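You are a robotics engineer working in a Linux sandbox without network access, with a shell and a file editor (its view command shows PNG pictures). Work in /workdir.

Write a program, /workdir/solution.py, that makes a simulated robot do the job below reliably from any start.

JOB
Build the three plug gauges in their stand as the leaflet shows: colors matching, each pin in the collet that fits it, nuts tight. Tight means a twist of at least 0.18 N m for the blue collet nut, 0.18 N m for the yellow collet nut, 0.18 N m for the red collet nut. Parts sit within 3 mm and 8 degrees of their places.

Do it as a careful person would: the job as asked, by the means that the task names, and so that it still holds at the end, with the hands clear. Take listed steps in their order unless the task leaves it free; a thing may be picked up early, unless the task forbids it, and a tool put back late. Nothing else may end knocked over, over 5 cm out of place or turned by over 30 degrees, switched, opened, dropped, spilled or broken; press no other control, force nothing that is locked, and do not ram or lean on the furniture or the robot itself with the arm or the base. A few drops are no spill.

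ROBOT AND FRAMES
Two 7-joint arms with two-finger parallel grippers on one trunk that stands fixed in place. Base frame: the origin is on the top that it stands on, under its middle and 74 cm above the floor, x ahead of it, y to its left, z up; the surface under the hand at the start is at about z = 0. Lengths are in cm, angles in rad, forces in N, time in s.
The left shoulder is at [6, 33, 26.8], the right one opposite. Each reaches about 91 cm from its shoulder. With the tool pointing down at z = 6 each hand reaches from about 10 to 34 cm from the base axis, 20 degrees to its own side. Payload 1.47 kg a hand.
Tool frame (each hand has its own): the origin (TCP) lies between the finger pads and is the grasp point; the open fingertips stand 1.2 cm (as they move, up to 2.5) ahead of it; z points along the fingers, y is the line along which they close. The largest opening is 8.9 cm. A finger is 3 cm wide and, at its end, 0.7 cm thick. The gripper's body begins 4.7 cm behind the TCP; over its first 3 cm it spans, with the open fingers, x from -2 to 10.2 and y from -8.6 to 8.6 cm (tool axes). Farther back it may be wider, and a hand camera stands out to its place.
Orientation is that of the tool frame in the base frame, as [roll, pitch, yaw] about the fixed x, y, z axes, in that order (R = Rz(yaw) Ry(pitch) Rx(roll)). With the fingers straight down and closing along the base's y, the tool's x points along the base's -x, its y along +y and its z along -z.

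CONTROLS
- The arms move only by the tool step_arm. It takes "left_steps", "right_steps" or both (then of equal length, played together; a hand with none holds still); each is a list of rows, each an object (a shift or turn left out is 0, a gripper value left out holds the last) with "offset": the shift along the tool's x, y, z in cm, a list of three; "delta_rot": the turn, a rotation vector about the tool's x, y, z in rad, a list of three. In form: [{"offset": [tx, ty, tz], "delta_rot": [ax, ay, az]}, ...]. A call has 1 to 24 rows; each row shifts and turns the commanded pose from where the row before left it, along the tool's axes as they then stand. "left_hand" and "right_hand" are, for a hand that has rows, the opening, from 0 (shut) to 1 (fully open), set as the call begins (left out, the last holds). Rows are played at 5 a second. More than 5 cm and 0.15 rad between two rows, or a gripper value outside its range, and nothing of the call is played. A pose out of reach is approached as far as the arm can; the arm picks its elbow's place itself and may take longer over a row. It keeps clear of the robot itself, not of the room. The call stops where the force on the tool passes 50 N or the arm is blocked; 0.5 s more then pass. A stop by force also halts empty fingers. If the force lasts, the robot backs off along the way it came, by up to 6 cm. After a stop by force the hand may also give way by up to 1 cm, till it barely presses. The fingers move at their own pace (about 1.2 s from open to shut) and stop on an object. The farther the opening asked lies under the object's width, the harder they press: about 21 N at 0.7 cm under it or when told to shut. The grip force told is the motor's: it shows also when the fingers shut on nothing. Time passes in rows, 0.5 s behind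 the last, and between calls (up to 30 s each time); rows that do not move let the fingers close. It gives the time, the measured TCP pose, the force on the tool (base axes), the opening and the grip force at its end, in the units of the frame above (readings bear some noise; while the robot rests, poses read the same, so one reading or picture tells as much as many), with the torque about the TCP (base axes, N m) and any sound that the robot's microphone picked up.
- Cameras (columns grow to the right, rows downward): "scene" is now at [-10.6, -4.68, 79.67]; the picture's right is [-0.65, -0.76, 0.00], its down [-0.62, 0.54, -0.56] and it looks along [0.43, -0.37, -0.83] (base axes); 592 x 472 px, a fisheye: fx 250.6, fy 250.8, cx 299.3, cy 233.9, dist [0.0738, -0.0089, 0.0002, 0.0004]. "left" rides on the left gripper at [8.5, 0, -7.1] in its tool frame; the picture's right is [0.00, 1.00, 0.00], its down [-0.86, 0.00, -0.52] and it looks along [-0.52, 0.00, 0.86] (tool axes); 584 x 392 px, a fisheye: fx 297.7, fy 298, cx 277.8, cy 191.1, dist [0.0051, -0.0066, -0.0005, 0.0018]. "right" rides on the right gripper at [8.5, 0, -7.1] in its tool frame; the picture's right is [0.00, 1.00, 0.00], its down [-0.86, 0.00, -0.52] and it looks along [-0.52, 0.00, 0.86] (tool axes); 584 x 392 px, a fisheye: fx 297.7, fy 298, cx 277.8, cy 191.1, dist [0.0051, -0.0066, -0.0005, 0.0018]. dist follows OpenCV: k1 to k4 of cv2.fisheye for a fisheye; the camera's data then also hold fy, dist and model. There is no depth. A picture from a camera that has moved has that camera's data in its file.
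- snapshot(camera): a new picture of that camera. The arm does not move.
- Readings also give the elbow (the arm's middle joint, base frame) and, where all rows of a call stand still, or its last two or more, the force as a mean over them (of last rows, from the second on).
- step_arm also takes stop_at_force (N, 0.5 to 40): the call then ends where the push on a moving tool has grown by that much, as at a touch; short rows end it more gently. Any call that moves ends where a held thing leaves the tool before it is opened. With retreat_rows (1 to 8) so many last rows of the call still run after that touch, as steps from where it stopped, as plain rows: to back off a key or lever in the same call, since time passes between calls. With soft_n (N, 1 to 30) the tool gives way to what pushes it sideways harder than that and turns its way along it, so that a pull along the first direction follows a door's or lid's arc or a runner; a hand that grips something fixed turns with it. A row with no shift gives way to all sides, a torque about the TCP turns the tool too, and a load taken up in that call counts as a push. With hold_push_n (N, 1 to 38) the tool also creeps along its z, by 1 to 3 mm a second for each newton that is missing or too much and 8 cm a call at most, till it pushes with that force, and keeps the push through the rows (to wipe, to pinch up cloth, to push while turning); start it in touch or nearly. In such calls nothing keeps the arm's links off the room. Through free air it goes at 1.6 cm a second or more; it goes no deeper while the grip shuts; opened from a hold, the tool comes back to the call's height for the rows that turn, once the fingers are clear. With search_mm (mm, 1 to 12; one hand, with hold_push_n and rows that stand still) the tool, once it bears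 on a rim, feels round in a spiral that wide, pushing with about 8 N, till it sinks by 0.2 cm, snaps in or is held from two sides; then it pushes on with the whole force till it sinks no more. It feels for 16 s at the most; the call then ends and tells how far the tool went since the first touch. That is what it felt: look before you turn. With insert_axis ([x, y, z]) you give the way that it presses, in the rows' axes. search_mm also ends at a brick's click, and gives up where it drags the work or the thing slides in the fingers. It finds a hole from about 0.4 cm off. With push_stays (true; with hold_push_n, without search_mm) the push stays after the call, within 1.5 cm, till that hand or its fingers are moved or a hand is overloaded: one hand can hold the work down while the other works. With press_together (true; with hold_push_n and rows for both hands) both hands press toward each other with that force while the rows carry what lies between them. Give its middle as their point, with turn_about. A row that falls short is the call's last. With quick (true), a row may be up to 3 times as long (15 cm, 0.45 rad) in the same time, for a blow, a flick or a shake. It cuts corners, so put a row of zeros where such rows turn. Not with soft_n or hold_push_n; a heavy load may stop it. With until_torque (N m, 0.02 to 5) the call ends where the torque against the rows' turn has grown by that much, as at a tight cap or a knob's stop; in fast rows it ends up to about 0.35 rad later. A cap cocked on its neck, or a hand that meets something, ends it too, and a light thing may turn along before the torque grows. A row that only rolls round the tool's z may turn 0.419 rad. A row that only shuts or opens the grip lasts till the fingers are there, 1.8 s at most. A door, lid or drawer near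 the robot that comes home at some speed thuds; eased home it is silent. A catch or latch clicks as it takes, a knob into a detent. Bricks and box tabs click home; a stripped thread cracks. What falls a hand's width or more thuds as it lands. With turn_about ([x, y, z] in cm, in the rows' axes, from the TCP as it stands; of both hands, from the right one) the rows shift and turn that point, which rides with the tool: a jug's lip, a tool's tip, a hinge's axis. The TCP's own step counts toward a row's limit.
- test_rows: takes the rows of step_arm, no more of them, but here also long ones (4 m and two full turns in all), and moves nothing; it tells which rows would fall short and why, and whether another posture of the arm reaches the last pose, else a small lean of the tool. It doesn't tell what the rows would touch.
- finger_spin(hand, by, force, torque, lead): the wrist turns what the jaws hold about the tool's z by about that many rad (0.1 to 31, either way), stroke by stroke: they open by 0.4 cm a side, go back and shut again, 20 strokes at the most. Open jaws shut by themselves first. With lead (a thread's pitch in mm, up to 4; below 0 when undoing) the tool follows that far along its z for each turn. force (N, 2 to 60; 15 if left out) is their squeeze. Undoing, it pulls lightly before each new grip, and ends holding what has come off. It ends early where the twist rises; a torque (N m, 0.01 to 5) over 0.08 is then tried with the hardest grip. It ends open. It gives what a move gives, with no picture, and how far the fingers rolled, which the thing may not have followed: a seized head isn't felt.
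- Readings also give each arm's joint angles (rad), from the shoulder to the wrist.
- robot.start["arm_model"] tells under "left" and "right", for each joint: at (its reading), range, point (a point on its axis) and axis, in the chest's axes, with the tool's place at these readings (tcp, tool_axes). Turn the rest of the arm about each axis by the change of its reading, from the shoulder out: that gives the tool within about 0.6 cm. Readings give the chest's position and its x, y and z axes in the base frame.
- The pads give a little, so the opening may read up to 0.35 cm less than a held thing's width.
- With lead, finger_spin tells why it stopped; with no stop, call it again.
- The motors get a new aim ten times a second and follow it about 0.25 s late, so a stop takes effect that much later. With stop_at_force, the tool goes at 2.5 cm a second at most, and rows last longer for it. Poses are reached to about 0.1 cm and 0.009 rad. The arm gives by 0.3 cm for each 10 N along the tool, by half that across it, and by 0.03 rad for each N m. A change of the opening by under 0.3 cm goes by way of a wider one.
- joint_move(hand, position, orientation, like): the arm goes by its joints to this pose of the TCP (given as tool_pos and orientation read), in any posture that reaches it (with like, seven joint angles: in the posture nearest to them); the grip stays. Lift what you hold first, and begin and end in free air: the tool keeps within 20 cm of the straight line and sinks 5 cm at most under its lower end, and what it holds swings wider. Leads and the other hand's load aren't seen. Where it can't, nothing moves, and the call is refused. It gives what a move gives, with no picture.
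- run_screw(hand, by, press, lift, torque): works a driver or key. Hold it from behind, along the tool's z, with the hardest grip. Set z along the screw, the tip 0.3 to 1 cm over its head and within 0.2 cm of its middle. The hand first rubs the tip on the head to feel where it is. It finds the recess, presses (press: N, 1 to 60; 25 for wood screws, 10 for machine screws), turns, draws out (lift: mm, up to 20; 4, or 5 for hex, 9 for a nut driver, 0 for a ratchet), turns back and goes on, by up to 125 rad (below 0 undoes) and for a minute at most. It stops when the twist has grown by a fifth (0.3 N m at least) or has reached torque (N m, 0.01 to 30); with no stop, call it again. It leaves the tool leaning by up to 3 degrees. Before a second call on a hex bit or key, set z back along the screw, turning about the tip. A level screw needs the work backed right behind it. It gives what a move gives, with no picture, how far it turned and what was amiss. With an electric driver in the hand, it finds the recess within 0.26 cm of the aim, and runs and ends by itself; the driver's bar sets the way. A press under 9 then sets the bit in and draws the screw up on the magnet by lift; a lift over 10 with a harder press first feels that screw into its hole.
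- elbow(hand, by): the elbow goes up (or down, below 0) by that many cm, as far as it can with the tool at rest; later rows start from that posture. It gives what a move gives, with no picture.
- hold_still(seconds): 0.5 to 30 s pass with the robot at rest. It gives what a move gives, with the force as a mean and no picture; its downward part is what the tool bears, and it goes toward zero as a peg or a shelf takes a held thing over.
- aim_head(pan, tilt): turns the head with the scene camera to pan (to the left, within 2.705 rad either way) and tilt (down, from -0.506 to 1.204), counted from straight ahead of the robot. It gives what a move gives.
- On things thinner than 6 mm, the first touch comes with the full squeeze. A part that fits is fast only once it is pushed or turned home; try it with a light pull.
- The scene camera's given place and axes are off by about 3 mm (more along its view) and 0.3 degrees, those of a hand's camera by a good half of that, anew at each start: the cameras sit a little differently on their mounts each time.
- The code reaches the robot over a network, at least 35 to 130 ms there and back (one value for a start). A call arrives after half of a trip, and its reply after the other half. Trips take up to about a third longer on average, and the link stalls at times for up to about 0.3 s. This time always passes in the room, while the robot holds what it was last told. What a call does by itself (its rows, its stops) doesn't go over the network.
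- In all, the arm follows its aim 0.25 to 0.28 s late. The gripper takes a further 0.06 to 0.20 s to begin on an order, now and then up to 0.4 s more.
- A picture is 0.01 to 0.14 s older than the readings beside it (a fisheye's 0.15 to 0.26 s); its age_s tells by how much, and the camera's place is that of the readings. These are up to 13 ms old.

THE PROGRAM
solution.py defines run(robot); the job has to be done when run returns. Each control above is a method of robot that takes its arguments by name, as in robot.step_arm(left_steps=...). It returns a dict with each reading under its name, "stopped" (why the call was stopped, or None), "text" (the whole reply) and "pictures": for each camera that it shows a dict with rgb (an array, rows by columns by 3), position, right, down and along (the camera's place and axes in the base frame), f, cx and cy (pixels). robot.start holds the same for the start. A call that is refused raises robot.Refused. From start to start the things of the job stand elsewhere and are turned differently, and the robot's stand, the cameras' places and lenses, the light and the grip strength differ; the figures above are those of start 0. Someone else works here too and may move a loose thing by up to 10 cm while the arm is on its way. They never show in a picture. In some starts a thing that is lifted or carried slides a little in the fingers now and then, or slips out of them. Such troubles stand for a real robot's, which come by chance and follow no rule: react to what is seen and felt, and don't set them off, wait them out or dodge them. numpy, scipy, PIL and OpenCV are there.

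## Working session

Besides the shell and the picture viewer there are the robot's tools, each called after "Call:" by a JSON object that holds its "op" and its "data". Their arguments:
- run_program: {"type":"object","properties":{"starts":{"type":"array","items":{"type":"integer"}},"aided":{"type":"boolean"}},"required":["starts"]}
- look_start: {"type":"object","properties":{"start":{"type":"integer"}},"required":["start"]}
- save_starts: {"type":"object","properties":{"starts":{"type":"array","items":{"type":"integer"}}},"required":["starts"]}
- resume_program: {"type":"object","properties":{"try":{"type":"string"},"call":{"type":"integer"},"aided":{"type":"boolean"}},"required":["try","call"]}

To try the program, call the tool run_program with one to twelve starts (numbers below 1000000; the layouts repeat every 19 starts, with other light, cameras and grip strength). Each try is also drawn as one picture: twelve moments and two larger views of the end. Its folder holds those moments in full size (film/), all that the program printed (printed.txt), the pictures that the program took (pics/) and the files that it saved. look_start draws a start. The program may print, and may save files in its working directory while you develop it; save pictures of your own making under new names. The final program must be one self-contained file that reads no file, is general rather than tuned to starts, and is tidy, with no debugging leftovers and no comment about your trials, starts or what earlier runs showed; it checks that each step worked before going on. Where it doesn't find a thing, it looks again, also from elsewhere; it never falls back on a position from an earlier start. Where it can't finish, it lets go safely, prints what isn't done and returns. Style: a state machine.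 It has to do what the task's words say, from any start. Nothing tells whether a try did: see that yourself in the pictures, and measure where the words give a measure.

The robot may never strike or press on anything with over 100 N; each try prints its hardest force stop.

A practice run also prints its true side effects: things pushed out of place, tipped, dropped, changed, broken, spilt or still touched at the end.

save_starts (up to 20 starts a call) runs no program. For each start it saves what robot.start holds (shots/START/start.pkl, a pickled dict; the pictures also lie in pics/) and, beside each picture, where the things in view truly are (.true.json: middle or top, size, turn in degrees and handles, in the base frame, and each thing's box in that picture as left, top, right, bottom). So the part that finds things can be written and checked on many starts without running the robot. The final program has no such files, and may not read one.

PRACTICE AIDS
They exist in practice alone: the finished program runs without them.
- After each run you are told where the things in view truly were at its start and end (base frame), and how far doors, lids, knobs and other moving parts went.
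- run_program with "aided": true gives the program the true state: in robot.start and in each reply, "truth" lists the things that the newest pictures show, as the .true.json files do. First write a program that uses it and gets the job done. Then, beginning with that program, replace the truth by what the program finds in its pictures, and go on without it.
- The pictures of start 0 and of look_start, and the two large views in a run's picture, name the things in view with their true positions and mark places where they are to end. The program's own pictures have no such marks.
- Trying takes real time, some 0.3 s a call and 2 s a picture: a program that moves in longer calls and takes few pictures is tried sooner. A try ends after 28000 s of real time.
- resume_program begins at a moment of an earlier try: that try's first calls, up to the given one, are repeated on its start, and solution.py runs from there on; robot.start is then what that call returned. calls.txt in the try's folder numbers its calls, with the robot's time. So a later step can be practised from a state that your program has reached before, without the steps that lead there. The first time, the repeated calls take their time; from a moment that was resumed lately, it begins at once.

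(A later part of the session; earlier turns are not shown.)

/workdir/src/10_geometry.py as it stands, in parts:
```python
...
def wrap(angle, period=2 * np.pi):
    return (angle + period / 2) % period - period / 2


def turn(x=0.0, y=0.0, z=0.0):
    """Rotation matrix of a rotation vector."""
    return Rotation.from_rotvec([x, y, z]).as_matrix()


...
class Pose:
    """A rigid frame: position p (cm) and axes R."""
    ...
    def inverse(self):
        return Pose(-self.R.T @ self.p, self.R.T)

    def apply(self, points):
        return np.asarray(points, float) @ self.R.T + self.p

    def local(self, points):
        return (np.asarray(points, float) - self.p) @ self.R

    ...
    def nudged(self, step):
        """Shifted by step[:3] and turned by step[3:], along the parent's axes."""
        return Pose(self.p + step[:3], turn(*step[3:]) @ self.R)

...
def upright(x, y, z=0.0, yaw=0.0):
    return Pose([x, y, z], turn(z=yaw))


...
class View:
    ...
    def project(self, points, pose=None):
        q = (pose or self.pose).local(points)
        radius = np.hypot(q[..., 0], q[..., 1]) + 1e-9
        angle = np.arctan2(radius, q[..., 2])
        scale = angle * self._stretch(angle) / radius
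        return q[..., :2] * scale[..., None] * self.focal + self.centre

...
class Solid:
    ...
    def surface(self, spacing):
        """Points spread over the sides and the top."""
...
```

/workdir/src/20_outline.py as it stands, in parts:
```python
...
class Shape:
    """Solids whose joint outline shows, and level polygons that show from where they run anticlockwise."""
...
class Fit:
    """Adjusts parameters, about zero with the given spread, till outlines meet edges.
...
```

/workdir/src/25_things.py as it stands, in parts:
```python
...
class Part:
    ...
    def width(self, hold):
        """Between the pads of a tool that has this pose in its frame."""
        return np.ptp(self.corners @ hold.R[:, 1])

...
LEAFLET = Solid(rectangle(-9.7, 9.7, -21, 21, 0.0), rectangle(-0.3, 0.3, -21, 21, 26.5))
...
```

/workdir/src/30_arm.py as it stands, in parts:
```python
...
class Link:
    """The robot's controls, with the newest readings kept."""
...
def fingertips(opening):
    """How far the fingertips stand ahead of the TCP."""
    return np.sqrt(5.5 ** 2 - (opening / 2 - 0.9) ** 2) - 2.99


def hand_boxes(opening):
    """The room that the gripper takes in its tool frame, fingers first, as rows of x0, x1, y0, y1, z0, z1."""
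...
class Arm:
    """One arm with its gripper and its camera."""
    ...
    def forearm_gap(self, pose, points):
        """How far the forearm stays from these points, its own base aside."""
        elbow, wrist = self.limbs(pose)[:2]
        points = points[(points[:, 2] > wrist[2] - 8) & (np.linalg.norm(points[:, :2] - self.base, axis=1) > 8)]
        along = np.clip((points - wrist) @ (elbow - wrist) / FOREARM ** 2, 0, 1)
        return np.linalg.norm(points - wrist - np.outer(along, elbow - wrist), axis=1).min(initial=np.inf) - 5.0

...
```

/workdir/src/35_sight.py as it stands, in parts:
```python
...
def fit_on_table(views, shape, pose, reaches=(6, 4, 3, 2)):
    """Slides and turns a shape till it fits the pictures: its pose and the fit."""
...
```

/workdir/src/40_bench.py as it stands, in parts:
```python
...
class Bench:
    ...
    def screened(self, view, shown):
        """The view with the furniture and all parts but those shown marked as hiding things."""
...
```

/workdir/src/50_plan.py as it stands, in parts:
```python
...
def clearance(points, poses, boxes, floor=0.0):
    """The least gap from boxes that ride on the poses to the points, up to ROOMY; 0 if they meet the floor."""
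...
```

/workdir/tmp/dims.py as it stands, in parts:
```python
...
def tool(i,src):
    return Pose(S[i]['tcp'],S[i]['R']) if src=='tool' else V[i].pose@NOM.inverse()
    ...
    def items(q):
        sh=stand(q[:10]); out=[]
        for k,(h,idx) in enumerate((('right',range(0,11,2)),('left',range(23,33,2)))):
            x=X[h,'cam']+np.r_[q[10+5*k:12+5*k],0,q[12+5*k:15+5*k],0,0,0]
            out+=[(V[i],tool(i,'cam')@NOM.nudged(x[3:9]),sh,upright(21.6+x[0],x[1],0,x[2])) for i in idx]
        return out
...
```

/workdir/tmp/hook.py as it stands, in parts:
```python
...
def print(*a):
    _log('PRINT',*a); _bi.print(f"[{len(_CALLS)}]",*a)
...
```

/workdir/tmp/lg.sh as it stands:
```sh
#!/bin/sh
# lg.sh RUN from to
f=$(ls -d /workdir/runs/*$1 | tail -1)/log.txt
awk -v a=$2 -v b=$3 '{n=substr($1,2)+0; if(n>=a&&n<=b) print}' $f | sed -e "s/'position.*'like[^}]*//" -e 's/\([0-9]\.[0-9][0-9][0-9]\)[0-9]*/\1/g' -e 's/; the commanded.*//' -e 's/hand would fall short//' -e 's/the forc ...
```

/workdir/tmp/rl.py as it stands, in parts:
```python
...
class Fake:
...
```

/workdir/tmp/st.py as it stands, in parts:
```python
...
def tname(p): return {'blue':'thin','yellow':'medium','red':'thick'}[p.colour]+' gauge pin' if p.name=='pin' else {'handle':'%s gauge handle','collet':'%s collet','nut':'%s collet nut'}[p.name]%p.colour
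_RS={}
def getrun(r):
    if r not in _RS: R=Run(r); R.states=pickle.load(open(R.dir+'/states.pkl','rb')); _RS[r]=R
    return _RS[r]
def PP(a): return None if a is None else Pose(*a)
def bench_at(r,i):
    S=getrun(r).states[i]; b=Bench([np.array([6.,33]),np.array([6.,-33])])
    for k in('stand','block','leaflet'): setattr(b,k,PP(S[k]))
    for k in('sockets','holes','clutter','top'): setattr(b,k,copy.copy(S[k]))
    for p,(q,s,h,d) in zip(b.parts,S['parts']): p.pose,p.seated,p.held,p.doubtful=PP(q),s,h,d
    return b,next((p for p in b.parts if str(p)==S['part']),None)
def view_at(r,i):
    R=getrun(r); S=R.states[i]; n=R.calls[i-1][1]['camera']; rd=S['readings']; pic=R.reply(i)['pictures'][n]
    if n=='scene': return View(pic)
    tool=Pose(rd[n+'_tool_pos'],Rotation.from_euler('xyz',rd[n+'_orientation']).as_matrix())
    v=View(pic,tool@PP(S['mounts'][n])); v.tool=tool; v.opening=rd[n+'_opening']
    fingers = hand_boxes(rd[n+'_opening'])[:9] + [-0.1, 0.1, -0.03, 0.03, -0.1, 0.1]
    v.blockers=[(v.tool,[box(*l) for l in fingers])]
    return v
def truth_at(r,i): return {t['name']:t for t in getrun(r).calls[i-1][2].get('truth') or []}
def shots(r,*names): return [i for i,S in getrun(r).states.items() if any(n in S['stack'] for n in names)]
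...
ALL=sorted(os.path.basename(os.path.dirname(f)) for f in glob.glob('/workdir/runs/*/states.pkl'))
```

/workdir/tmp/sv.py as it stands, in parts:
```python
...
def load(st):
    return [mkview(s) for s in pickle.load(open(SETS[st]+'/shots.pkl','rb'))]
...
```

```bash
cd /workdir && grep -n "MOVED leaflet\|MOVED mug\|MOVED calc\|MOVED pin block" runs/025_*/log.txt runs/024_*/log.txt | cut -c1-160; echo; tmp/lg.sh 025_start136 132 180 | cut -c1-230
```

```text
runs/025_start132/log.txt:1000:[1726]    MOVED leaflet [59.8, 2.2, 13.3] [60.5, 2.3, 13.3] -94.0 0
runs/025_start135/log.txt:339:[550]    MOVED leaflet [57.3, -19.9, 13.3] [57.8, -21.1, 13.3] -79.0 0
runs/025_start135/log.txt:343:[555]    MOVED leaflet [57.8, -21.1, 13.3] [57.6, -21.3, 13.3] -79.0 0
runs/025_start135/log.txt:534:[843]    MOVED leaflet [57.6, -21.3, 13.3] [57.9, -21.9, 13.3] -80.0 0
runs/025_start135/log.txt:538:[848]    MOVED leaflet [57.9, -21.9, 13.3] [57.7, -22.2, 13.3] -79.0 0
runs/025_start135/log.txt:665:[1065]    MOVED leaflet [57.7, -22.2, 13.3] [58.3, -23.5, 13.3] -81.0 0
runs/025_start135/log.txt:721:[1130]    MOVED pin block [31.5, -45.4, 1.3] [31.2, -45.6, 1.3] -79.0 0

[132]    step_arm {'right_hand': 0.0} [26.84, 16.08, 3.07] F [1.3, 0.1, 0.0] o 2.74 27.9  
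[134] CARRY blue handle right t=204.4
[136]    true [27.2, 14.8, 4.4] 11.0 tilt 90 heldoff [-0.02  0.01 -0.03]
[136]    hold [-0.03  1.82  5.42] lean 1.071 [0.23 0.21 0.24 0.23 0.22 0.27 0.17 0.26]
[139] INSERT blue handle right t=214.2
[141]    true [21.6, 2.9, 9.4] -140.0 tilt 2 heldoff [0.04 0.02 0.16]
[141]    hold [-0.03  1.89  5.4 ] lean 1.050 [0.39 0.33 0.39 0.27 0.42 0.26 0.43 0.22]
[141]    fit aim [-0.01 -0.01] sup 0.97 seen 0.72
[147]    step_arm {'stop_at_force': 4} [19.78, 4.04, 9.07] F [-0.6, 0.1, -0.3] o 2.73 27.9 stopped in row 4 (right hand): TOUCH
[148]    step_arm {'hold_push_n': 6, 'search_mm': 3} [19.91, 4.0, 8.96] F [1.3, -1.6, 4.4] o 2.41 27.9  
[149]    step_arm {'stop_at_force': 4} [19.91, 3.98, 8.97] F [0.6, -1.4, 0.6] o 2.41 27.7 stopped in row 2 (right hand): TOUCH
[150]    step_arm {'hold_push_n': 6, 'search_mm': 5} [19.96, 3.94, 8.97] F [0.6, 2.6, 2.2] o 2.41 27.4  
[151]    step_arm {'stop_at_force': 4} [19.96, 3.92, 9.0] F [0.7, 2.2, 0.9] o 2.41 27.7 stopped in row 2 (right hand): TOUCH
[152]    step_arm {'hold_push_n': 7} [19.96, 3.94, 8.97] F [0.8, 2.3, 4.9] o 2.41 27.8  
[152] PRINT insert (blue handle): it stays 2.4 cm too high
[152] RECOVER blue handle right t=260.6
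[153] CARRY blue handle right t=262.0
[155]    true [21.7, 2.7, 10.8] -121.0 tilt 5 heldoff [0.16 0.03 0.07]
[155]    hold [-1.06  1.75  5.33] lean 1.122 [0.36 0.62 0.38 0.63 0.46 0.21 0.46 0.24]
[155] SET_DOWN blue handle right t=263.0
[156]    test right : row 6, 7, 8 (row 6: the arm would meet the robot's body; short by 0.0 cm and 0.401 rad; another postu
[159]    step_arm {'stop_at_force': 3} [27.87, 15.96, 5.25] F [-0.1, -0.8, -1.5] o 2.41 28.0  
[160]    step_arm {'right_hand': 0.473} [27.89, 15.94, 5.23] F [-0.7, 0.1, 0.9] o 4.26 0.1  
[163] EXAMINE blue handle right t=275.7
[164]    test right : row 2, 3 (row 2: the arm would meet the other arm; short by 0.0 cm and 1.117 rad; another posture of 
[165]    test right : row 3, 4, 5, 6, 7, 8, 9 (row 3: the arm would meet the robot's body; short by 3.3 cm and 0.07 rad; an
[166]    test right : row 2, 3 (row 2: the arm would meet the other arm; short by 0.0 cm and 1.117 rad; another posture of 
[167]    test right : row 3, 4, 5, 6, 7, 8, 9 (row 3: the arm would meet the robot's body; short by 3.3 cm and 0.07 rad; an
[168]    test right : row 1, 2, 3 (row 1: the arm would meet the other arm; short by 6.6 cm and 0.0 rad; another posture of
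[169]    test right : row 1, 3, 4, 5, 6, 7, 8, 9 (row 1: the arm would meet the other arm; short by 6.6 cm and 0.0 rad; ano
[170]    test right : row 1, 2, 3 (row 1: the arm would meet the other arm; short by 16.6 cm and 0.0 rad; another posture o
[171]    test right : row 1 (row 1: the arm would meet the other arm; short by 16.6 cm and 0.0 rad; another posture of the 
[173] PRINT examine (blue handle): the right arm did not get there (out of reach)
[173] RECOVER blue handle right t=279.6
[174] SURVEY blue handle right t=281.9
```

```bash
cd /workdir && tmp/lg.sh 025_start135 536 556 | cut -c1-200; echo; tmp/lg.sh 025_start135 323 380 | grep -v "step_arm\|test" | cut -c1-160; echo; tmp/lg.sh 025_start132 404 450 | grep -v "step_arm\|test" | cut -c1-160;  cat > tmp/t92.py <<'E'
exec(open('/workdir/tmp/st.py').read())
E=[]
for r in ALL:
    if r<'021': continue
    R=getrun(r); T={}
    for i in sorted(R.states):
        T.update(truth_at(r,i))
        if 'calibrate' in R.states[i]['stack']: break
    L=PP(R.states[i]['leaflet']); t=T.get('leaflet')
    if t and L: E.append((r,*(L.p[:2]-t['centre'][:2]),wrap(np.degrees(L.yaw)-t['yaw']-90,180))); sz=t['size']
    else: print(r,'none',L is None,t is None)
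    _RS.pop(r)
a=np.array([e[1:] for e in E]); print(sz,len(a),a.mean(0),a.std(0),np.abs(a).max(0)); print([(e[0],*np.round(e[1:],1)) for e in E if e[0].endswith(('135','132'))])
E
python3 tmp/t92.py
```

```text
[537]    true [32.0, -48.0, 4.8] -68.0 tilt 41 
[539]    step_arm {'left_hand': 0.674} [8.11, 16.7, 21.91] F [0.2, -0.6, 0.9] o 5.98 0.0  
[541]    true [32.0, -48.0, 4.8] -68.0 tilt 41 
[543]    step_arm {'left_hand': 0.674} [21.94, 36.56, 21.97] F [0.6, -0.1, -0.3] o 5.98 0.2  
[544]    step_arm {'left_hand': 0.674} [19.95, 37.5, 22.06] F [0.3, -0.5, -0.3] o 5.98 0.0  
[546]    true [32.0, -48.0, 4.8] -68.0 tilt 41 
[546]    find_pin False [59.2  1.2  0.4] yaw 13 tilt 90
[548]    step_arm {'left_hand': 0.674} [59.23, 6.17, 16.88] F [0.2, -0.4, -0.5] o 5.98 0.2  
[550]    MOVED leaflet [57.3, -19.9, 13.3] [57.8, -21.1, 13.3] -79.0 0
[550]    true [32.0, -48.0, 4.8] -68.0 tilt 41 
[552]    step_arm {'left_hand': 0.674} [51.04, 2.86, 27.61] F [0.4, -1.2, 0.7] o 5.98 0.0  
[553]    step_arm {'left_hand': 0.674} [47.16, 1.26, 21.97] F [-1.0, -0.5, 0.7] o 5.98 0.0  
[555]    MOVED leaflet [57.8, -21.1, 13.3] [57.6, -21.3, 13.3] -79.0 0
[555]    true [32.0, -48.0, 4.8] -68.0 tilt 41 
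[555]    identify False [59.2  1.2  0.4] yaw 13 tilt 90
[555]    find_pin False None

[323] PRINT carry (blue pin): dropped on purpose
[323] RECOVER blue pin right t=430.6
[324] SURVEY blue pin right t=431.6
[329]    MOVED thin gauge pin [32.4, -50.0, 6.9] [32.0, -48.0, 4.8] -68.0 41

[404] PRINT carry (blue pin): dropped on purpose
[404] RECOVER blue pin right t=619.1
[405] SURVEY blue pin right t=620.1
[410]    MOVED thin gauge pin [40.0, -25.3, 7.1] [40.0, -25.3, 3.7] -74.0 0
[438] EXAMINE blue pin right t=662.0
[442]    true [40.0, -25.3, 3.7] -74.0 tilt 0 
[447]    true [40.0, -25.3, 3.7] -74.0 tilt 0 
[447]    identify True [ 48.82 -14.82   0.4 ] yaw 85 tilt 90
[447] APPROACH blue pin right t=680.7
[447] MAKE_ROOM blue pin right t=680.7
[447] PRINT make_room (blue pin): no arm can take it
[447] RECOVER blue pin right t=680.7
[448] SURVEY blue pin right t=699.0
[42.0, 19.3, 26.5] 39 [ 0.492 -0.059  0.103] [0.317 0.184 0.778] [1.5 0.4 2. ]
[('025_start132', np.float64(1.0), np.float64(-0.2), np.float64(2.0)), ('025_start135', np.float64(0.7), np.float64(-0.1), np.float64(0.0))]
```

```bash
cd /workdir && cat > tmp/t93.py <<'E'
exec(open('/workdir/tmp/st.py').read())
def crop(r,i,pt,half=60,z=4):
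    v=view_at(r,i); c=v.project(np.array(pt,float)).astype(int)
    im=np.pad(np.clip(v.rgb*1.2,0,255).astype(np.uint8),((300,300),(300,300),(0,0)))[c[1]+300-half:c[1]+300+half,c[0]+300-half:c[0]+300+half]
    return cv2.resize(im,(440,440),interpolation=cv2.INTER_CUBIC)
if __name__=='__main__':
    I=[i for i in shots('025_start135','examine') if i<470][:3]; print(I)
    a=[crop('025_start135',i,[32,-48,4.8]) for i in I]
    b=[crop('025_start132',442,[48.8,-14.8,.4],110),crop('025_start132',447,[48.8,-14.8,.4],110),crop('025_start132',146,[32.5,33.3,5.3],90)]
    cv2.imwrite('tmp/v.png',np.vstack([np.hstack(a),np.hstack(b)])[...,::-1])
E
python3 tmp/t93.py; tmp/lg.sh 025_start135 380 460 | grep "find_pin\|identify\|EXAM\|find_parts" | cut -c1-160
```

```text
[385, 389, 394]
[381] EXAMINE blue pin right t=521.1
[394]    find_pin False None
[407]    find_pin False None
[420]    find_pin False [ 54.56 -58.16   0.4 ] yaw -90 tilt 90
[434]    find_pin False [46.52 11.28  0.4 ] yaw 77 tilt 90
[449]    find_pin False [44.8  -5.96  0.4 ] yaw -77 tilt 90
```

View /workdir/tmp/v.png

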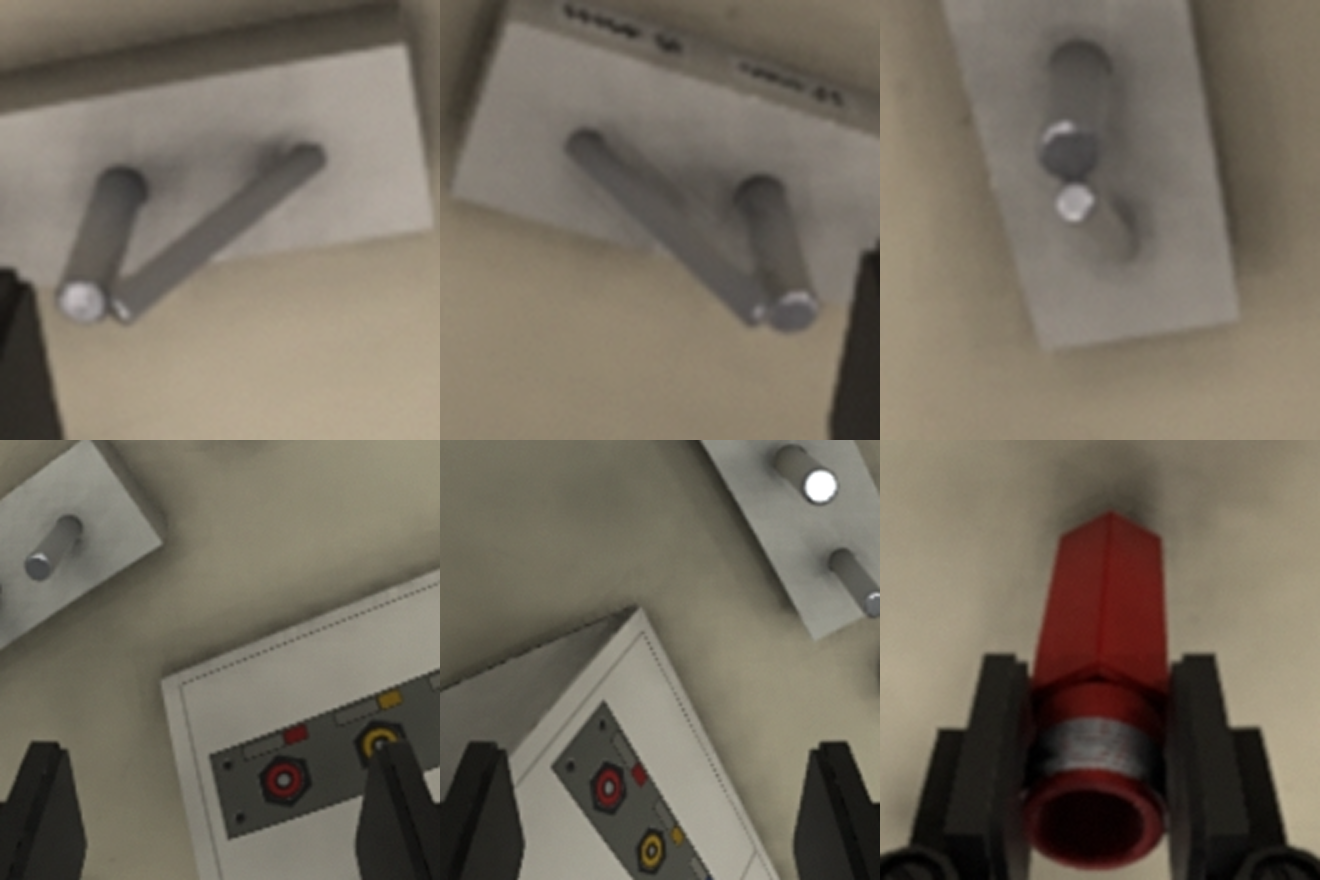

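```bash
cd /workdir && cat > tmp/t94.py <<'E'
exec(open('/workdir/tmp/st.py').read())
E=[]
for r in [r for r in ALL if r>='023'][int(sys.argv[1])::2]:
    R=getrun(r); T={}; I=[]
    for i in sorted(R.states):
        T.update(truth_at(r,i))
        if 'calibrate' in R.states[i]['stack']: break
        I.append(i)
    L=PP(R.states[i]['leaflet']); t=T.get('leaflet')
    views=[view_at(r,k) for k in I]
    q,fit=fit_on_table(views,Shape([LEAFLET],spacing=0.6),L,(8,6,4,3,2))
    e=lambda L: np.round([*(L.p[:2]-t['centre'][:2]),wrap(np.degrees(L.yaw)-t['yaw']-90,180)],1)
    print(r,e(L),e(q),round(fit.support,2),round(fit.seen,2))
    _RS.pop(r)
E
(python3 tmp/t94.py 0 > tmp/o0.txt & python3 tmp/t94.py 1 > tmp/o1.txt; wait); cat tmp/o0.txt tmp/o1.txt
cat > tmp/t95.py <<'E'
exec(open('/workdir/tmp/st.py').read())
# hand/leaflet gap at the poses where it moved
for r,I in (('025_start135',(550,555,843,848,1065)),('025_start132',(1726,))):
    R=getrun(r)
    for i in I:
        b,p=bench_at(r,i); v=view_at(r,i); pts=b.leaflet.apply(LEAFLET.surface(0.5))
        B=hand_boxes(v.opening); print(r,i,R.states[i]['stack'][:2],v.tool.p.round(1),round(v.tool.yaw,2),[round(clearance(pts,[v.tool],B[k:k+1]),1) for k in range(len(B))][7:])
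E
python3 tmp/t95.py
```

```text
023_start112 [ 0.4 -0.2  0. ] [ 0.3 -0.   0.7] 0.6 0.43
023_start114 [ 0.5  0.2 -1. ] [ 0.3  0.1 -0.3] 0.56 0.41
023_start116 [ 0.3 -0.1  0. ] [ 0.2 -0.1 -0.1] 0.44 0.43
023_start118 [0.3 0.1 1. ] [ 0.2  0.1 -0.2] 0.38 0.45
023_start125 [ 0.1 -0.2 -1. ] [ 0.2 -0.3 -0.2] 0.48 0.44
023_start133 [0.5 0.2 1. ] [ 0.3 -0.  -0.4] 0.49 0.41
024_start116 [ 0.3 -0.1  0. ] [ 0.2 -0.1 -0.1] 0.45 0.43
024_start119 [ 0.3 -0.4  0. ] [0.6 0.2 0.4] 0.59 0.46
024_start122 [ 1.5 -0.2 -1. ] [ 0.6  0.2 -3.1] 0.39 0.45
024_start124 [0.5 0.  1. ] [ 0.4 -0.  -0.8] 0.33 0.46
024_start127 [0.5 0.1 1. ] [0.4 0.1 0.9] 0.53 0.46
024_start130 [ 1.4 -0.3  1. ] [ 0.4 -0.1 -0. ] 0.49 0.44
025_start131 [ 0.  -0.2  0. ] [0.3 0.  0.4] 0.59 0.43
025_start135 [ 0.7 -0.1  0. ] [0.1 0.2 0.1] 0.44 0.42
025_start137 [0.3 0.  1. ] [ 0.3  0.2 -0. ] 0.54 0.45
025_start139 [ 0.7 -0.1  0. ] [ 0.4 -0.  -0.3] 0.41 0.47
023_start113 [ 0.6 -0.2  0. ] [ 0.3 -0.2 -0.6] 0.35 0.46
023_start115 [ 0.4  0.1 -1. ] [-0. -0. -0.] 0.48 0.53
023_start117 [ 0.6 -0.3  0. ] [ 0.2 -0.  -0. ] 0.44 0.45
023_start121 [0.6 0.3 0. ] [ 0.5  0.3 -0.7] 0.45 0.46
023_start128 [0.6 0.3 0. ] [ 0.  -0.  -0.3] 0.44 0.49
023_start134 [ 0.   0.1 -1. ] [ 0.2  0.  -0.1] 0.6 0.5
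024_start117 [ 0.6 -0.3  0. ] [ 0.2 -0.1  0. ] 0.43 0.45
024_start120 [ 0.3 -0.1  0. ] [ 0.2 -0.  -0.2] 0.44 0.48
024_start123 [ 0.3 -0.2  1. ] [ 0.3 -0.1  0.2] 0.44 0.46
024_start126 [ 0.9 -0.1  0. ] [ 0.4 -0.   0.3] 0.44 0.45
024_start129 [ 0.6 -0.1 -1. ] [ 0.1 -0.1 -0.5] 0.44 0.43
024_start131 [ 0.4 -0.2  0. ] [0.3 0.  0.6] 0.54 0.44
025_start132 [ 1.  -0.2  2. ] [ 0.2 -0.1 -0. ] 0.47 0.46
025_start136 [0.3 0.1 0. ] [0.1 0.  0.3] 0.45 0.45
025_start138 [ 0.7 -0.4  2. ] [ 0.4 -0.2 -1. ] 0.38 0.44
025_start90 [ 0.6 -0.1  0. ] [0.1 0.1 0.2] 0.37 0.49
025_start135 550 ['look_around', 'examine'] [59.2  6.2 16.9] -1.56 [np.float64(2.0), np.float64(2.0), np.float64(2.0), np.float64(2.0), np.float64(2.0)]
025_start135 555 ['look_around', 'examine'] [47.2  1.3 21.9] -0.0 [np.float64(2.0), np.float64(2.0), np.float64(2.0), np.float64(2.0), np.float64(2.0)]
025_start135 843 ['look_around', 'examine'] [59.6  5.3 16.7] -1.57 [np.float64(2.0), np.float64(2.0), np.float64(2.0), np.float64(2.0), np.float64(2.0)]
025_start135 848 ['look_around', 'examine'] [48.  -0.2 21.9] 0.0 [np.float64(2.0), np.float64(2.0), np.float64(2.0), np.float64(2.0), np.float64(2.0)]
025_start135 1065 ['look_around', 'examine'] [59.8  3.6 17. ] -1.57 [np.float64(2.0), np.float64(2.0), np.float64(2.0), np.float64(2.0), np.float64(2.0)]
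025_start132 1726 ['survey', 'run'] [27.7 10.8 36.2] 0.0 [np.float64(2.0), np.float64(2.0), np.float64(2.0), np.float64(2.0), np.float64(2.0)]
```

```bash
cd /workdir && cat > tmp/t96.py <<'E'
exec(open('/workdir/tmp/st.py').read())
r='025_start135'; R=getrun(r)
def pose_of(rep,n): return Pose(rep[n+'_tool_pos'],Rotation.from_euler('xyz',rep[n+'_orientation']).as_matrix())
link=Link(Fake(R)); arm=Arm(link,'left')
for call,L in ((548,upright(57.3,-19.9,0,np.radians(12))),(552,upright(57.8,-21.1,0,np.radians(11)))):
    pts=L.apply(LEAFLET.surface(0.5))
    k=call-2
    while 'left_tool_pos' not in R.calls[k][2]: k-=1
    P=pose_of(R.calls[k][2],'left'); B=hand_boxes(6.0)
    print(R.calls[call-1][2]['left_joint angles'],R.calls[call-1][2]['left_elbow'])
    for row in R.calls[call-1][1]['left_steps']:
        P=P@Pose(row['offset'],turn(*row.get('delta_rot',[0,0,0])))
        def gap(b):
            l=P.local(pts); return np.linalg.norm(np.maximum(np.maximum(b[0::2]-l,l-b[1::2]),0),axis=1).min()
        g=[round(float(gap(b)),1) for b in B]
        if min(g)<4: print(P.p.round(1),round(P.yaw,2),'fingers',min(g[:8]),g[8:],'forearm',round(arm.forearm_gap(P,pts),1))
E
python3 tmp/t96.py
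```

```text
[0.005, 0.548, 0.59, 1.564, -0.33, 1.133, 2.246] [24.95, 29.75, 49.61]
[56.9  8.  17.1] -1.58 fingers 5.2 [5.0, 7.0, 3.2, 9.7] forearm inf
[59.2  6.2 17. ] -1.57 fingers 3.1 [3.1, 5.1, 1.4, 9.5] forearm inf
[59.2  6.2 17. ] -1.57 fingers 3.1 [3.1, 5.1, 1.4, 9.5] forearm inf
[-0.408, 0.515, 1.278, 1.607, -0.492, 1.391, -0.609] [22.77, 34.78, 51.58]
[59.2  6.2 16.9] -1.56 fingers 4.2 [4.2, 6.2, 2.4, 9.3] forearm inf
[58.8  6.  18.1] -1.7 fingers 4.5 [4.5, 6.5, 2.9, 10.7] forearm inf
[58.4  5.8 19.4] -1.83 fingers 4.8 [4.7, 6.7, 3.2, 12.0] forearm inf
[58.1  5.7 20.7] -1.97 fingers 4.4 [4.8, 6.8, 3.7, 13.2] forearm inf
[57.3  5.4 23.3] -2.24 fingers 3.5 [4.8, 6.7, 5.1, 15.8] forearm inf
[56.9  5.2 24.6] -2.37 fingers 3.1 [4.8, 6.6, 6.1, 17.1] forearm inf
[56.5  5.1 25.9] -2.51 fingers 2.7 [5.2, 6.6, 7.2, 18.4] forearm inf
[56.2  4.9 26. ] -2.64 fingers 1.9 [4.8, 6.1, 7.2, 18.5] forearm inf
[55.8  4.8 26.2] -2.78 fingers 1.2 [4.6, 5.6, 7.4, 18.7] forearm inf
[55.4  4.6 26.3] -2.91 fingers 0.6 [4.5, 5.1, 7.5, 18.8] forearm inf
[55.1  4.5 26.5] -3.05 fingers 0.3 [4.7, 4.9, 7.7, 19.0] forearm inf
[54.7  4.3 26.6] 3.1 fingers 0.3 [4.8, 4.8, 7.8, 19.1] forearm inf
[54.4  4.2 26.8] 2.97 fingers 0.1 [5.0, 5.0, 8.0, 19.3] forearm inf
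[54.   4.  26.9] 2.83 fingers 0.0 [5.1, 5.1, 8.1, 19.4] forearm inf
[53.7  3.9 27.1] 2.7 fingers 0.2 [5.3, 5.3, 8.3, 19.6] forearm inf
[53.3  3.7 27.2] 2.56 fingers 0.6 [5.4, 5.4, 8.4, 19.7] forearm inf
[53.   3.6 27.4] 2.43 fingers 1.3 [5.7, 5.6, 8.6, 19.9] forearm inf
[52.6  3.4 27.5] 2.29 fingers 1.9 [5.9, 5.7, 8.7, 20.0] forearm inf
[52.3  3.3 27.7] 2.16 fingers 2.6 [6.1, 5.9, 8.9, 20.2] forearm inf
[52.   3.2 27.8] 2.02 fingers 3.3 [6.3, 6.0, 9.0, 20.3] forearm inf
[51.6  3.  27.9] 1.89 fingers 3.0 [6.5, 6.2, 9.2, 20.5] forearm inf
[51.3  2.9 27.8] 1.75 fingers 2.3 [6.3, 6.0, 9.0, 20.3] forearm inf
[51.   2.8 27.7] 1.62 fingers 1.8 [6.0, 5.9, 8.9, 20.2] forearm inf
```

```bash
cd /workdir && cat > tmp/t97.py <<'E'
import glob,re,numpy as np,collections
D=collections.defaultdict(list)
for f in sorted(glob.glob('runs/02[1345]_*/log.txt')):
    L=open(f).read().split('\n'); part=None; o0=None; o=None
    for k,l in enumerate(L):
        m=re.search(r'\] (GRASP|CARRY|INSERT) (\w+) (\w+)',l)
        if m: part=m.group(3); st=m.group(1)
        m=re.search(r"_hand': 0.0\}.* o ([\d.]+)",l)
        if m: o0=float(m.group(1))
        m=re.search(r'heldoff \[(.*?)\]',l)
        if m:
            off=np.array(m.group(1).split(),float); tilt=re.search(r'tilt (\d+)',l).group(1)
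            if np.linalg.norm(off)>0.6: print(f[5:-8],l.split()[0],st,part,off,'tilt',tilt,'o0',o0,'|',L[k+1].split(']',1)[1].strip()[:95])
E
python3 tmp/t97.py
```

```text
023_start112 [226] INSERT collet [ 0.03  0.03 -3.2 ] tilt 0 o0 2.07 | PRINT insert (yellow collet): it has slipped in the fingers
023_start112 [229] CARRY collet [ 0.01  0.07 -3.19] tilt 0 o0 2.07 | PRINT carry (yellow collet): it has slipped in the fingers
023_start112 [232] CARRY collet [ 0.06  0.08 -3.26] tilt 0 o0 2.07 | PRINT carry (yellow collet): it has slipped in the fingers
023_start116 [336] INSERT pin [ 0.7   4.96 10.87] tilt 29 o0 1.03 | PRINT insert (yellow pin): it has slipped in the fingers
024_start131 [139] INSERT handle [ 1.58 -0.37  2.97] tilt 42 o0 2.38 | PRINT insert (red handle): it does not sit in the fingers as it should
024_start131 [142] CARRY handle [ 1.56 -0.41  2.99] tilt 42 o0 2.38 | PRINT carry (red handle): it does not sit in the fingers as it should
024_start131 [145] CARRY handle [ 1.51 -0.4   3.08] tilt 42 o0 2.38 | PRINT carry (red handle): it does not sit in the fingers as it should
024_start131 [397] CARRY pin [0.01 0.01 3.29] tilt 0 o0 1.21 | PRINT carry (red pin): it has slipped in the fingers
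025_start131 [208] CARRY collet [-0.05  0.02 -1.58] tilt 0 o0 2.09 | PRINT carry (yellow collet): it does not sit in the fingers as it should
025_start131 [211] CARRY collet [-0.04  0.06 -1.55] tilt 0 o0 2.09 | PRINT carry (yellow collet): it does not sit in the fingers as it should
025_start131 [214] CARRY collet [-0.05 -0.01 -1.55] tilt 0 o0 2.09 | PRINT carry (yellow collet): it does not sit in the fingers as it should
025_start131 [259] INSERT collet [ 0.04 -0.02 -1.6 ] tilt 0 o0 2.01 | hold [0.21 0.   5.24] lean -0.049 [0.17 0.22 0.19 0.16 0.18 0.3  0.3  0.25]
025_start131 [639] CARRY pin [ 1.12 -0.08  0.13] tilt 16 o0 0.99 | hold [0.07 2.5  6.47] lean 1.126 [0.51 0.43 0.48 0.5  0.5  0.5  0.44 0.46]
025_start131 [644] INSERT pin [ 1.05 -0.14  0.19] tilt 16 o0 0.99 | hold [0.07 2.5  6.41] lean 1.143 [0.54 0.53 0.53 0.67 0.61 0.69 0.6  0.48]
025_start132 [146] CARRY handle [-0.04  0.03  1.96] tilt 2 o0 2.42 | hold [-0.21 -0.22  6.27] lean 0.083 [0.28 0.34 0.27 0.23 0.26 0.31 0.38 0.35]
025_start132 [155] CARRY handle [-0.37 -0.02  2.23] tilt 2 o0 2.42 | hold [-0.12 -0.08  8.35] lean 0.048 [0.29 0.31 0.33 0.29 0.27 0.36 0.41 0.47]
025_start139 [448] INSERT pin [-0.1  -0.08 -0.86] tilt 1 o0 1.01 | hold [-0.07 -0.04  7.79] lean -0.034 [0.7  0.68 0.62 0.6  0.71 0.72 0.7  0.72]
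```

```bash
cd /workdir && tmp/lg.sh 025_start131 198 290 | grep -v "test\|refine" | cut -c1-210; tmp/lg.sh 023_start112 214 228 | cut -c1-200
```

```text
[200]    true [18.1, 7.8, 1.5] -153.0 tilt 0 
[200] GRASP yellow collet right t=263.5
[202]    step_arm {'stop_at_force': 6} [18.2, 7.73, 3.69] F [0.6, -0.1, -0.3] o 3.89 0.0  
[204]    step_arm {'right_hand': 0.0} [18.2, 7.83, 3.7] F [-0.2, 0.0, 0.1] o 2.09 21.5  
[206] CARRY yellow collet right t=272.2
[208]    true [18.1, 7.8, 6.3] -165.0 tilt 0 heldoff [-0.05  0.02 -1.58]
[208] PRINT carry (yellow collet): it does not sit in the fingers as it should
[208] RECOVER yellow collet right t=273.2
[209] CARRY yellow collet right t=274.9
[211]    true [18.1, 7.8, 9.6] -165.0 tilt 0 heldoff [-0.04  0.06 -1.55]
[211] PRINT carry (yellow collet): it does not sit in the fingers as it should
[211] RECOVER yellow collet right t=275.9
[212] CARRY yellow collet right t=277.6
[214]    true [18.1, 7.8, 12.9] -165.0 tilt 0 heldoff [-0.05 -0.01 -1.55]
[214] PRINT carry (yellow collet): it does not sit in the fingers as it should
[214] RECOVER yellow collet right t=278.6
[215] SET_DOWN yellow collet right t=280.2
[219]    step_arm {'stop_at_force': 3} [22.0, 16.0, 3.47] F [0.0, 0.0, 0.0] o 1.93 22.2  
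[220]    step_arm {'right_hand': 0.419} [22.02, 16.0, 3.48] F [0.2, -0.2, 0.1] o 3.66 0.1  
[223] EXAMINE yellow collet right t=296.0
[229]    step_arm {'left_hand': 0.674} [16.99, 15.99, 16.87] F [-0.9, -0.2, -0.3] o 6.01 0.1  
[231]    MOVED yellow collet [18.1, 7.8, 12.9] [22.0, 16.0, 1.5] 15.0 0
[231]    true [22.0, 16.0, 1.5] 15.0 tilt 0 
[233]    step_arm {'left_hand': 0.674} [26.47, 15.96, 17.05] F [-0.2, -0.1, 0.6] o 6.01 0.0  
[234]    step_arm {'left_hand': 0.674} [27.03, 15.96, 17.0] F [-0.1, -0.9, 0.4] o 6.01 0.0  
[236]    true [22.0, 16.0, 1.5] 15.0 tilt 0 
[238]    step_arm {'left_hand': 0.674} [21.91, 10.96, 17.05] F [-0.1, 0.0, 0.8] o 6.01 0.0  
[240]    true [22.0, 16.0, 1.5] 15.0 tilt 0 
[240]    identify True [22.05 16.    1.43] yaw 1 tilt 0
[240] APPROACH yellow collet left t=325.8
[243]    step_arm {'left_hand': 0.434} [22.11, 16.05, 15.69] F [-0.4, 0.2, -0.3] o 3.87 0.1  
[243]    plan left [22.05 16.    3.71] yaw -3.13 lean 0.00 hold [0.   0.   3.71] 0.00 cpu 0.9
[245]    true [22.0, 16.0, 1.5] 15.0 tilt 0 
[248]    true [22.0, 16.0, 1.5] 15.0 tilt 0 
[248] GRASP yellow collet left t=336.6
[250]    step_arm {'stop_at_force': 6} [22.06, 15.95, 3.67] F [-0.3, 0.2, -0.1] o 3.87 0.1  
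[251]    step_arm {'left_hand': 0.0} [22.06, 15.95, 3.68] F [0.9, -0.3, 0.5] o 2.01 21.7  
[253] CARRY yellow collet left t=344.6
[255]    true [22.1, 16.1, 4.8] 15.0 tilt 1 heldoff [ 0.02 -0.05  0.02]
[255]    hold [0.09 0.01 3.68] lean -0.006 [0.84 0.84 0.4  0.19 0.17 0.15 0.15 0.1 ]
[257] INSERT yellow collet left t=350.9
[259]    true [26.5, -15.0, 13.9] 15.0 tilt 0 heldoff [ 0.04 -0.02 -1.6 ]
[259]    hold [0.21 0.   5.24] lean -0.049 [0.17 0.22 0.19 0.16 0.18 0.3  0.3  0.25]
[259]    fit aim [-0.01 -0.06] sup 0.78 seen 0.68
[261]    step_arm {'stop_at_force': 4} [26.76, -15.04, 12.22] F [0.0, -0.6, 0.6] o 1.99 21.9  
[262]    step_arm {'hold_push_n': 7} [26.8, -15.11, 11.9] F [0.8, 2.8, 7.5] o 1.99 21.9  
[263]    step_arm {'left_hand': 0.425} [26.81, -15.1, 11.91] F [1.0, 0.4, -0.6] o 3.8 0.1  
[266] CONFIRM yellow collet left t=362.4
[268]    MOVED yellow collet [26.5, -15.0, 13.9] [26.5, -15.0, 8.9] 11.0 0
[268]    true [26.5, -15.0, 8.9] 11.0 tilt 0 
[268]    best in_gauge [ 0.01 -0.02  0.04] sup 0.82
[268]    in_gauge 7.419 [ 26.51 -15.04   8.81] yaw 0 tilt 0
[268] APPROACH red collet left t=363.4
[275]    step_arm {'right_hand': 0.434} [28.52, 4.86, 15.61] F [-0.5, 0.4, -0.7] o 3.9 0.0  
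[275]    plan right [28.4   4.84  3.71] yaw -0.00 lean 0.00 hold [0.   0.   3.71] 0.00 cpu 1.1
[277]    true [28.5, 4.9, 1.5] 83.0 tilt 0 
[280]    true [28.5, 4.9, 1.5] 83.0 tilt 0 
[280] GRASP red collet right t=380.6
[282]    step_arm {'stop_at_force': 6} [28.41, 4.9, 3.82] F [0.8, -0.6, 0.2] o 3.9 0.0  
[283]    step_arm {'right_hand': 0.0} [28.42, 4.9, 3.81] F [0.3, 0.0, -1.2] o 2.07 21.9  
[285] CARRY red collet right t=388.4
[287]    true [28.6, 4.9, 4.6] 83.0 tilt 0 heldoff [-0.05  0.03 -0.  ]
[287]    hold [-0.06 -0.04  3.82] lean -0.002 [0.85 0.85 0.42 0.29 0.28 0.15 0.17 0.18]
[290] INSERT red collet right t=397.0
[218]    step_arm {'right_hand': 0.0} [18.1, 7.79, 3.68] F [1.1, 0.1, 0.6] o 2.07 28.1  
[220] CARRY yellow collet right t=291.3
[222]    true [18.2, 7.8, 4.8] -153.0 tilt 1 heldoff [ 0.03 -0.01  0.06]
[222]    hold [-0.   -0.03  3.7 ] lean -0.003 [0.79 0.79 0.46 0.3  0.25 0.26 0.15 0.15]
[224] INSERT yellow collet right t=296.7
[226]    true [26.6, -15.1, 15.6] -165.0 tilt 0 heldoff [ 0.03  0.03 -3.2 ]
[226] PRINT insert (yellow collet): it has slipped in the fingers
[226] RECOVER yellow collet right t=297.7
[227] CARRY yellow collet right t=299.1
```

```bash
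cd /workdir && cat > tmp/t98.py <<'E'
exec(open('/workdir/tmp/st.py').read())
# all hypotheses of measure_hold, per logged picture
out=[]
for r in [r for r in ALL if r>='020'][int(sys.argv[1])::2]:
    R=getrun(r)
    for n,i in enumerate(shots(r,'measure_hold')):
        b,part=bench_at(r,i); hold=PP(R.states[i]['hold']); pic=view_at(r,i); t=truth_at(r,i).get(tname(part))
        if t is None or pic.opening<0.4: continue
        off=pic.tool.R.T@(np.array(t['centre'])-(pic.tool@hold.inverse()).apply(part.middle+[0,0,.03]))
        plain=np.linalg.norm(off)<0.25 and abs(hold.lean)<0.3
        if plain and n%6: continue
        view,pads=b.screened(pic,[part]),Pose([0,0,fingertips(pic.opening)-0.5]); inside=pads.inverse()@hold.inverse()
        res=[]
        for lean in [view.tool.lean]+[0.0]*int(abs(view.tool.lean)>0.2):
            for slide in np.round(np.r_[0,np.arange(0.2,3.6,0.3),-np.arange(0.2,3.6,0.3)],2):
                held=lambda x: pads.nudged([*turn(y=-lean)@x[:3],0,x[3],0])@inside
                spread,reaches=([0.1,0.05,1.0,0.08],(4,3,2,2)) if slide else ([0.1,0.05,0.1,0.02],(3,2,2))
                fit=Fit(lambda x:[(view,view.pose,part.shape,view.tool@held(x))],spread,reaches,[0,0,slide,0])
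                shift=(hold@held(fit.x)).apply(part.middle)-part.middle
                e=np.linalg.norm((view.tool@held(fit.x)).apply(part.middle+[0,0,.03])-t['centre'])
                res.append((slide,fit.support,fit.seen,shift[2],np.hypot(*shift[:2]),e))
        out.append((r,i,part.name,hold.lean,off,pic.opening,part.width(hold),np.array(res)))
    _RS.pop(r)
pickle.dump(out,open(f'tmp/hold{sys.argv[1]}.pkl','wb'))
E
time (python3 tmp/t98.py 0 & python3 tmp/t98.py 1; wait)
cat > tmp/t99.py <<'E'
import pickle,numpy as np,collections
out=sum([pickle.load(open(f'tmp/hold{k}.pkl','rb')) for k in (0,1)],[]); print(len(out))
G=collections.defaultdict(list)
for r,i,name,lean,off,o,w,res in out:
    sc=res[:,1]-0.03*((res[:,0]!=0)+np.abs(res[:,3]))-0.4*np.minimum(res[:,4],.5)-0.05*(res[:,0]<0)
    k=sc.argmax(); x=res[k]
    if x[5]>0.3 or np.linalg.norm(off)>1.0 or x[1]<0.45: print(r[2]+r[9:],i,name,'lean %.1f'%lean,off.round(1),'o %.2f/%.2f'%(o,w),'-> slide %.1f sup %.2f seen %.2f err %.2f'%(x[0],x[1],x[2],x[5]))
    else: G[name].append(x[1])
for n,v in G.items(): print(n,len(v),np.percentile(v,[0,5,50]).round(2))
E
python3 tmp/t99.py
```

```text
391
070 370 collet lean 1.0 [-0.  -0.1  0. ] o 2.09/2.07 -> slide -0.5 sup 0.87 seen 0.95 err 0.36
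070 583 pin lean 1.4 [ 0.3 -0.1 -0.3] o 0.81/0.80 -> slide 0.2 sup 0.69 seen 0.76 err 0.69
073 578 pin lean 1.1 [-0.1 -0.   0. ] o 1.03/1.00 -> slide 1.4 sup 0.80 seen 0.90 err 1.00
073 588 pin lean 1.1 [1.  0.1 0.6] o 1.03/1.00 -> slide 0.2 sup 0.67 seen 0.81 err 1.17
073 600 pin lean 1.1 [0.9 0.1 1.1] o 1.03/1.00 -> slide 0.0 sup 0.71 seen 0.73 err 1.55
185 326 collet lean 0.9 [ 0.  -0.  -0.1] o 2.05/2.07 -> slide 0.8 sup 0.91 seen 0.90 err 0.37
4131 139 handle lean 0.0 [ 1.6 -0.4  3. ] o 2.13/2.38 -> slide -2.9 sup 0.48 seen 0.09 err 5.68
4131 142 handle lean 0.0 [ 1.6 -0.4  3. ] o 2.13/2.38 -> slide -3.2 sup 0.45 seen 0.08 err 5.86
4131 145 handle lean 0.0 [ 1.5 -0.4  3.1] o 2.13/2.38 -> slide -3.2 sup 0.46 seen 0.08 err 5.95
5132 146 handle lean 0.0 [-0.  0.  2.] o 2.35/2.38 -> slide 0.2 sup 0.34 seen 0.75 err 1.95
5132 155 handle lean 0.1 [-0.4 -0.   2.2] o 2.13/2.38 -> slide 2.0 sup 0.47 seen 0.65 err 0.25
5132 159 handle lean 0.0 [-0.1 -0.1  0.2] o 2.13/2.38 -> slide 2.9 sup 0.59 seen 0.74 err 2.46
072 911 collet lean 1.0 [-0.1  0.   0.1] o 2.04/2.07 -> slide 0.2 sup 0.85 seen 0.89 err 0.30
3112 226 collet lean -0.0 [ 0.   0.  -3.2] o 1.70/2.07 -> slide -3.2 sup 0.77 seen 0.70 err 0.05
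3112 229 collet lean -0.0 [ 0.   0.1 -3.2] o 1.70/2.07 -> slide -3.2 sup 0.75 seen 0.70 err 0.10
3112 232 collet lean -0.0 [ 0.1  0.1 -3.3] o 1.70/2.07 -> slide -3.2 sup 0.73 seen 0.70 err 0.08
5131 208 collet lean 0.0 [-0.   0.  -1.6] o 1.93/2.07 -> slide -1.4 sup 0.92 seen 0.77 err 0.07
5131 211 collet lean 0.0 [-0.   0.1 -1.6] o 1.93/2.07 -> slide -1.4 sup 0.99 seen 0.77 err 0.07
5131 214 collet lean 0.0 [-0.  -0.  -1.6] o 1.93/2.07 -> slide -1.4 sup 0.99 seen 0.77 err 0.10
5131 259 collet lean -0.0 [ 0.  -0.  -1.6] o 1.99/2.07 -> slide -1.7 sup 0.84 seen 0.79 err 0.05
5131 629 pin lean 1.1 [-0.  -0.1  0.1] o 0.97/1.00 -> slide 0.5 sup 0.67 seen 0.63 err 0.39
5131 639 pin lean 1.1 [ 1.1 -0.1  0.1] o 0.99/1.00 -> slide 0.0 sup 0.59 seen 0.65 err 1.10
5131 644 pin lean 1.1 [ 1.1 -0.1  0.2] o 0.99/1.00 -> slide 0.0 sup 0.60 seen 0.66 err 1.09
5135 1594 pin lean 1.1 [-0.1  0.   0. ] o 1.21/1.20 -> slide 1.4 sup 0.76 seen 0.77 err 0.99
handle 74 [0.59 0.66 0.76]
collet 102 [0.62 0.67 0.82]
pin 80 [0.54 0.58 0.83]
nut 111 [0.54 0.61 0.71]
real	3m54.869s
user	6m29.576s
sys	0m1.105s
```

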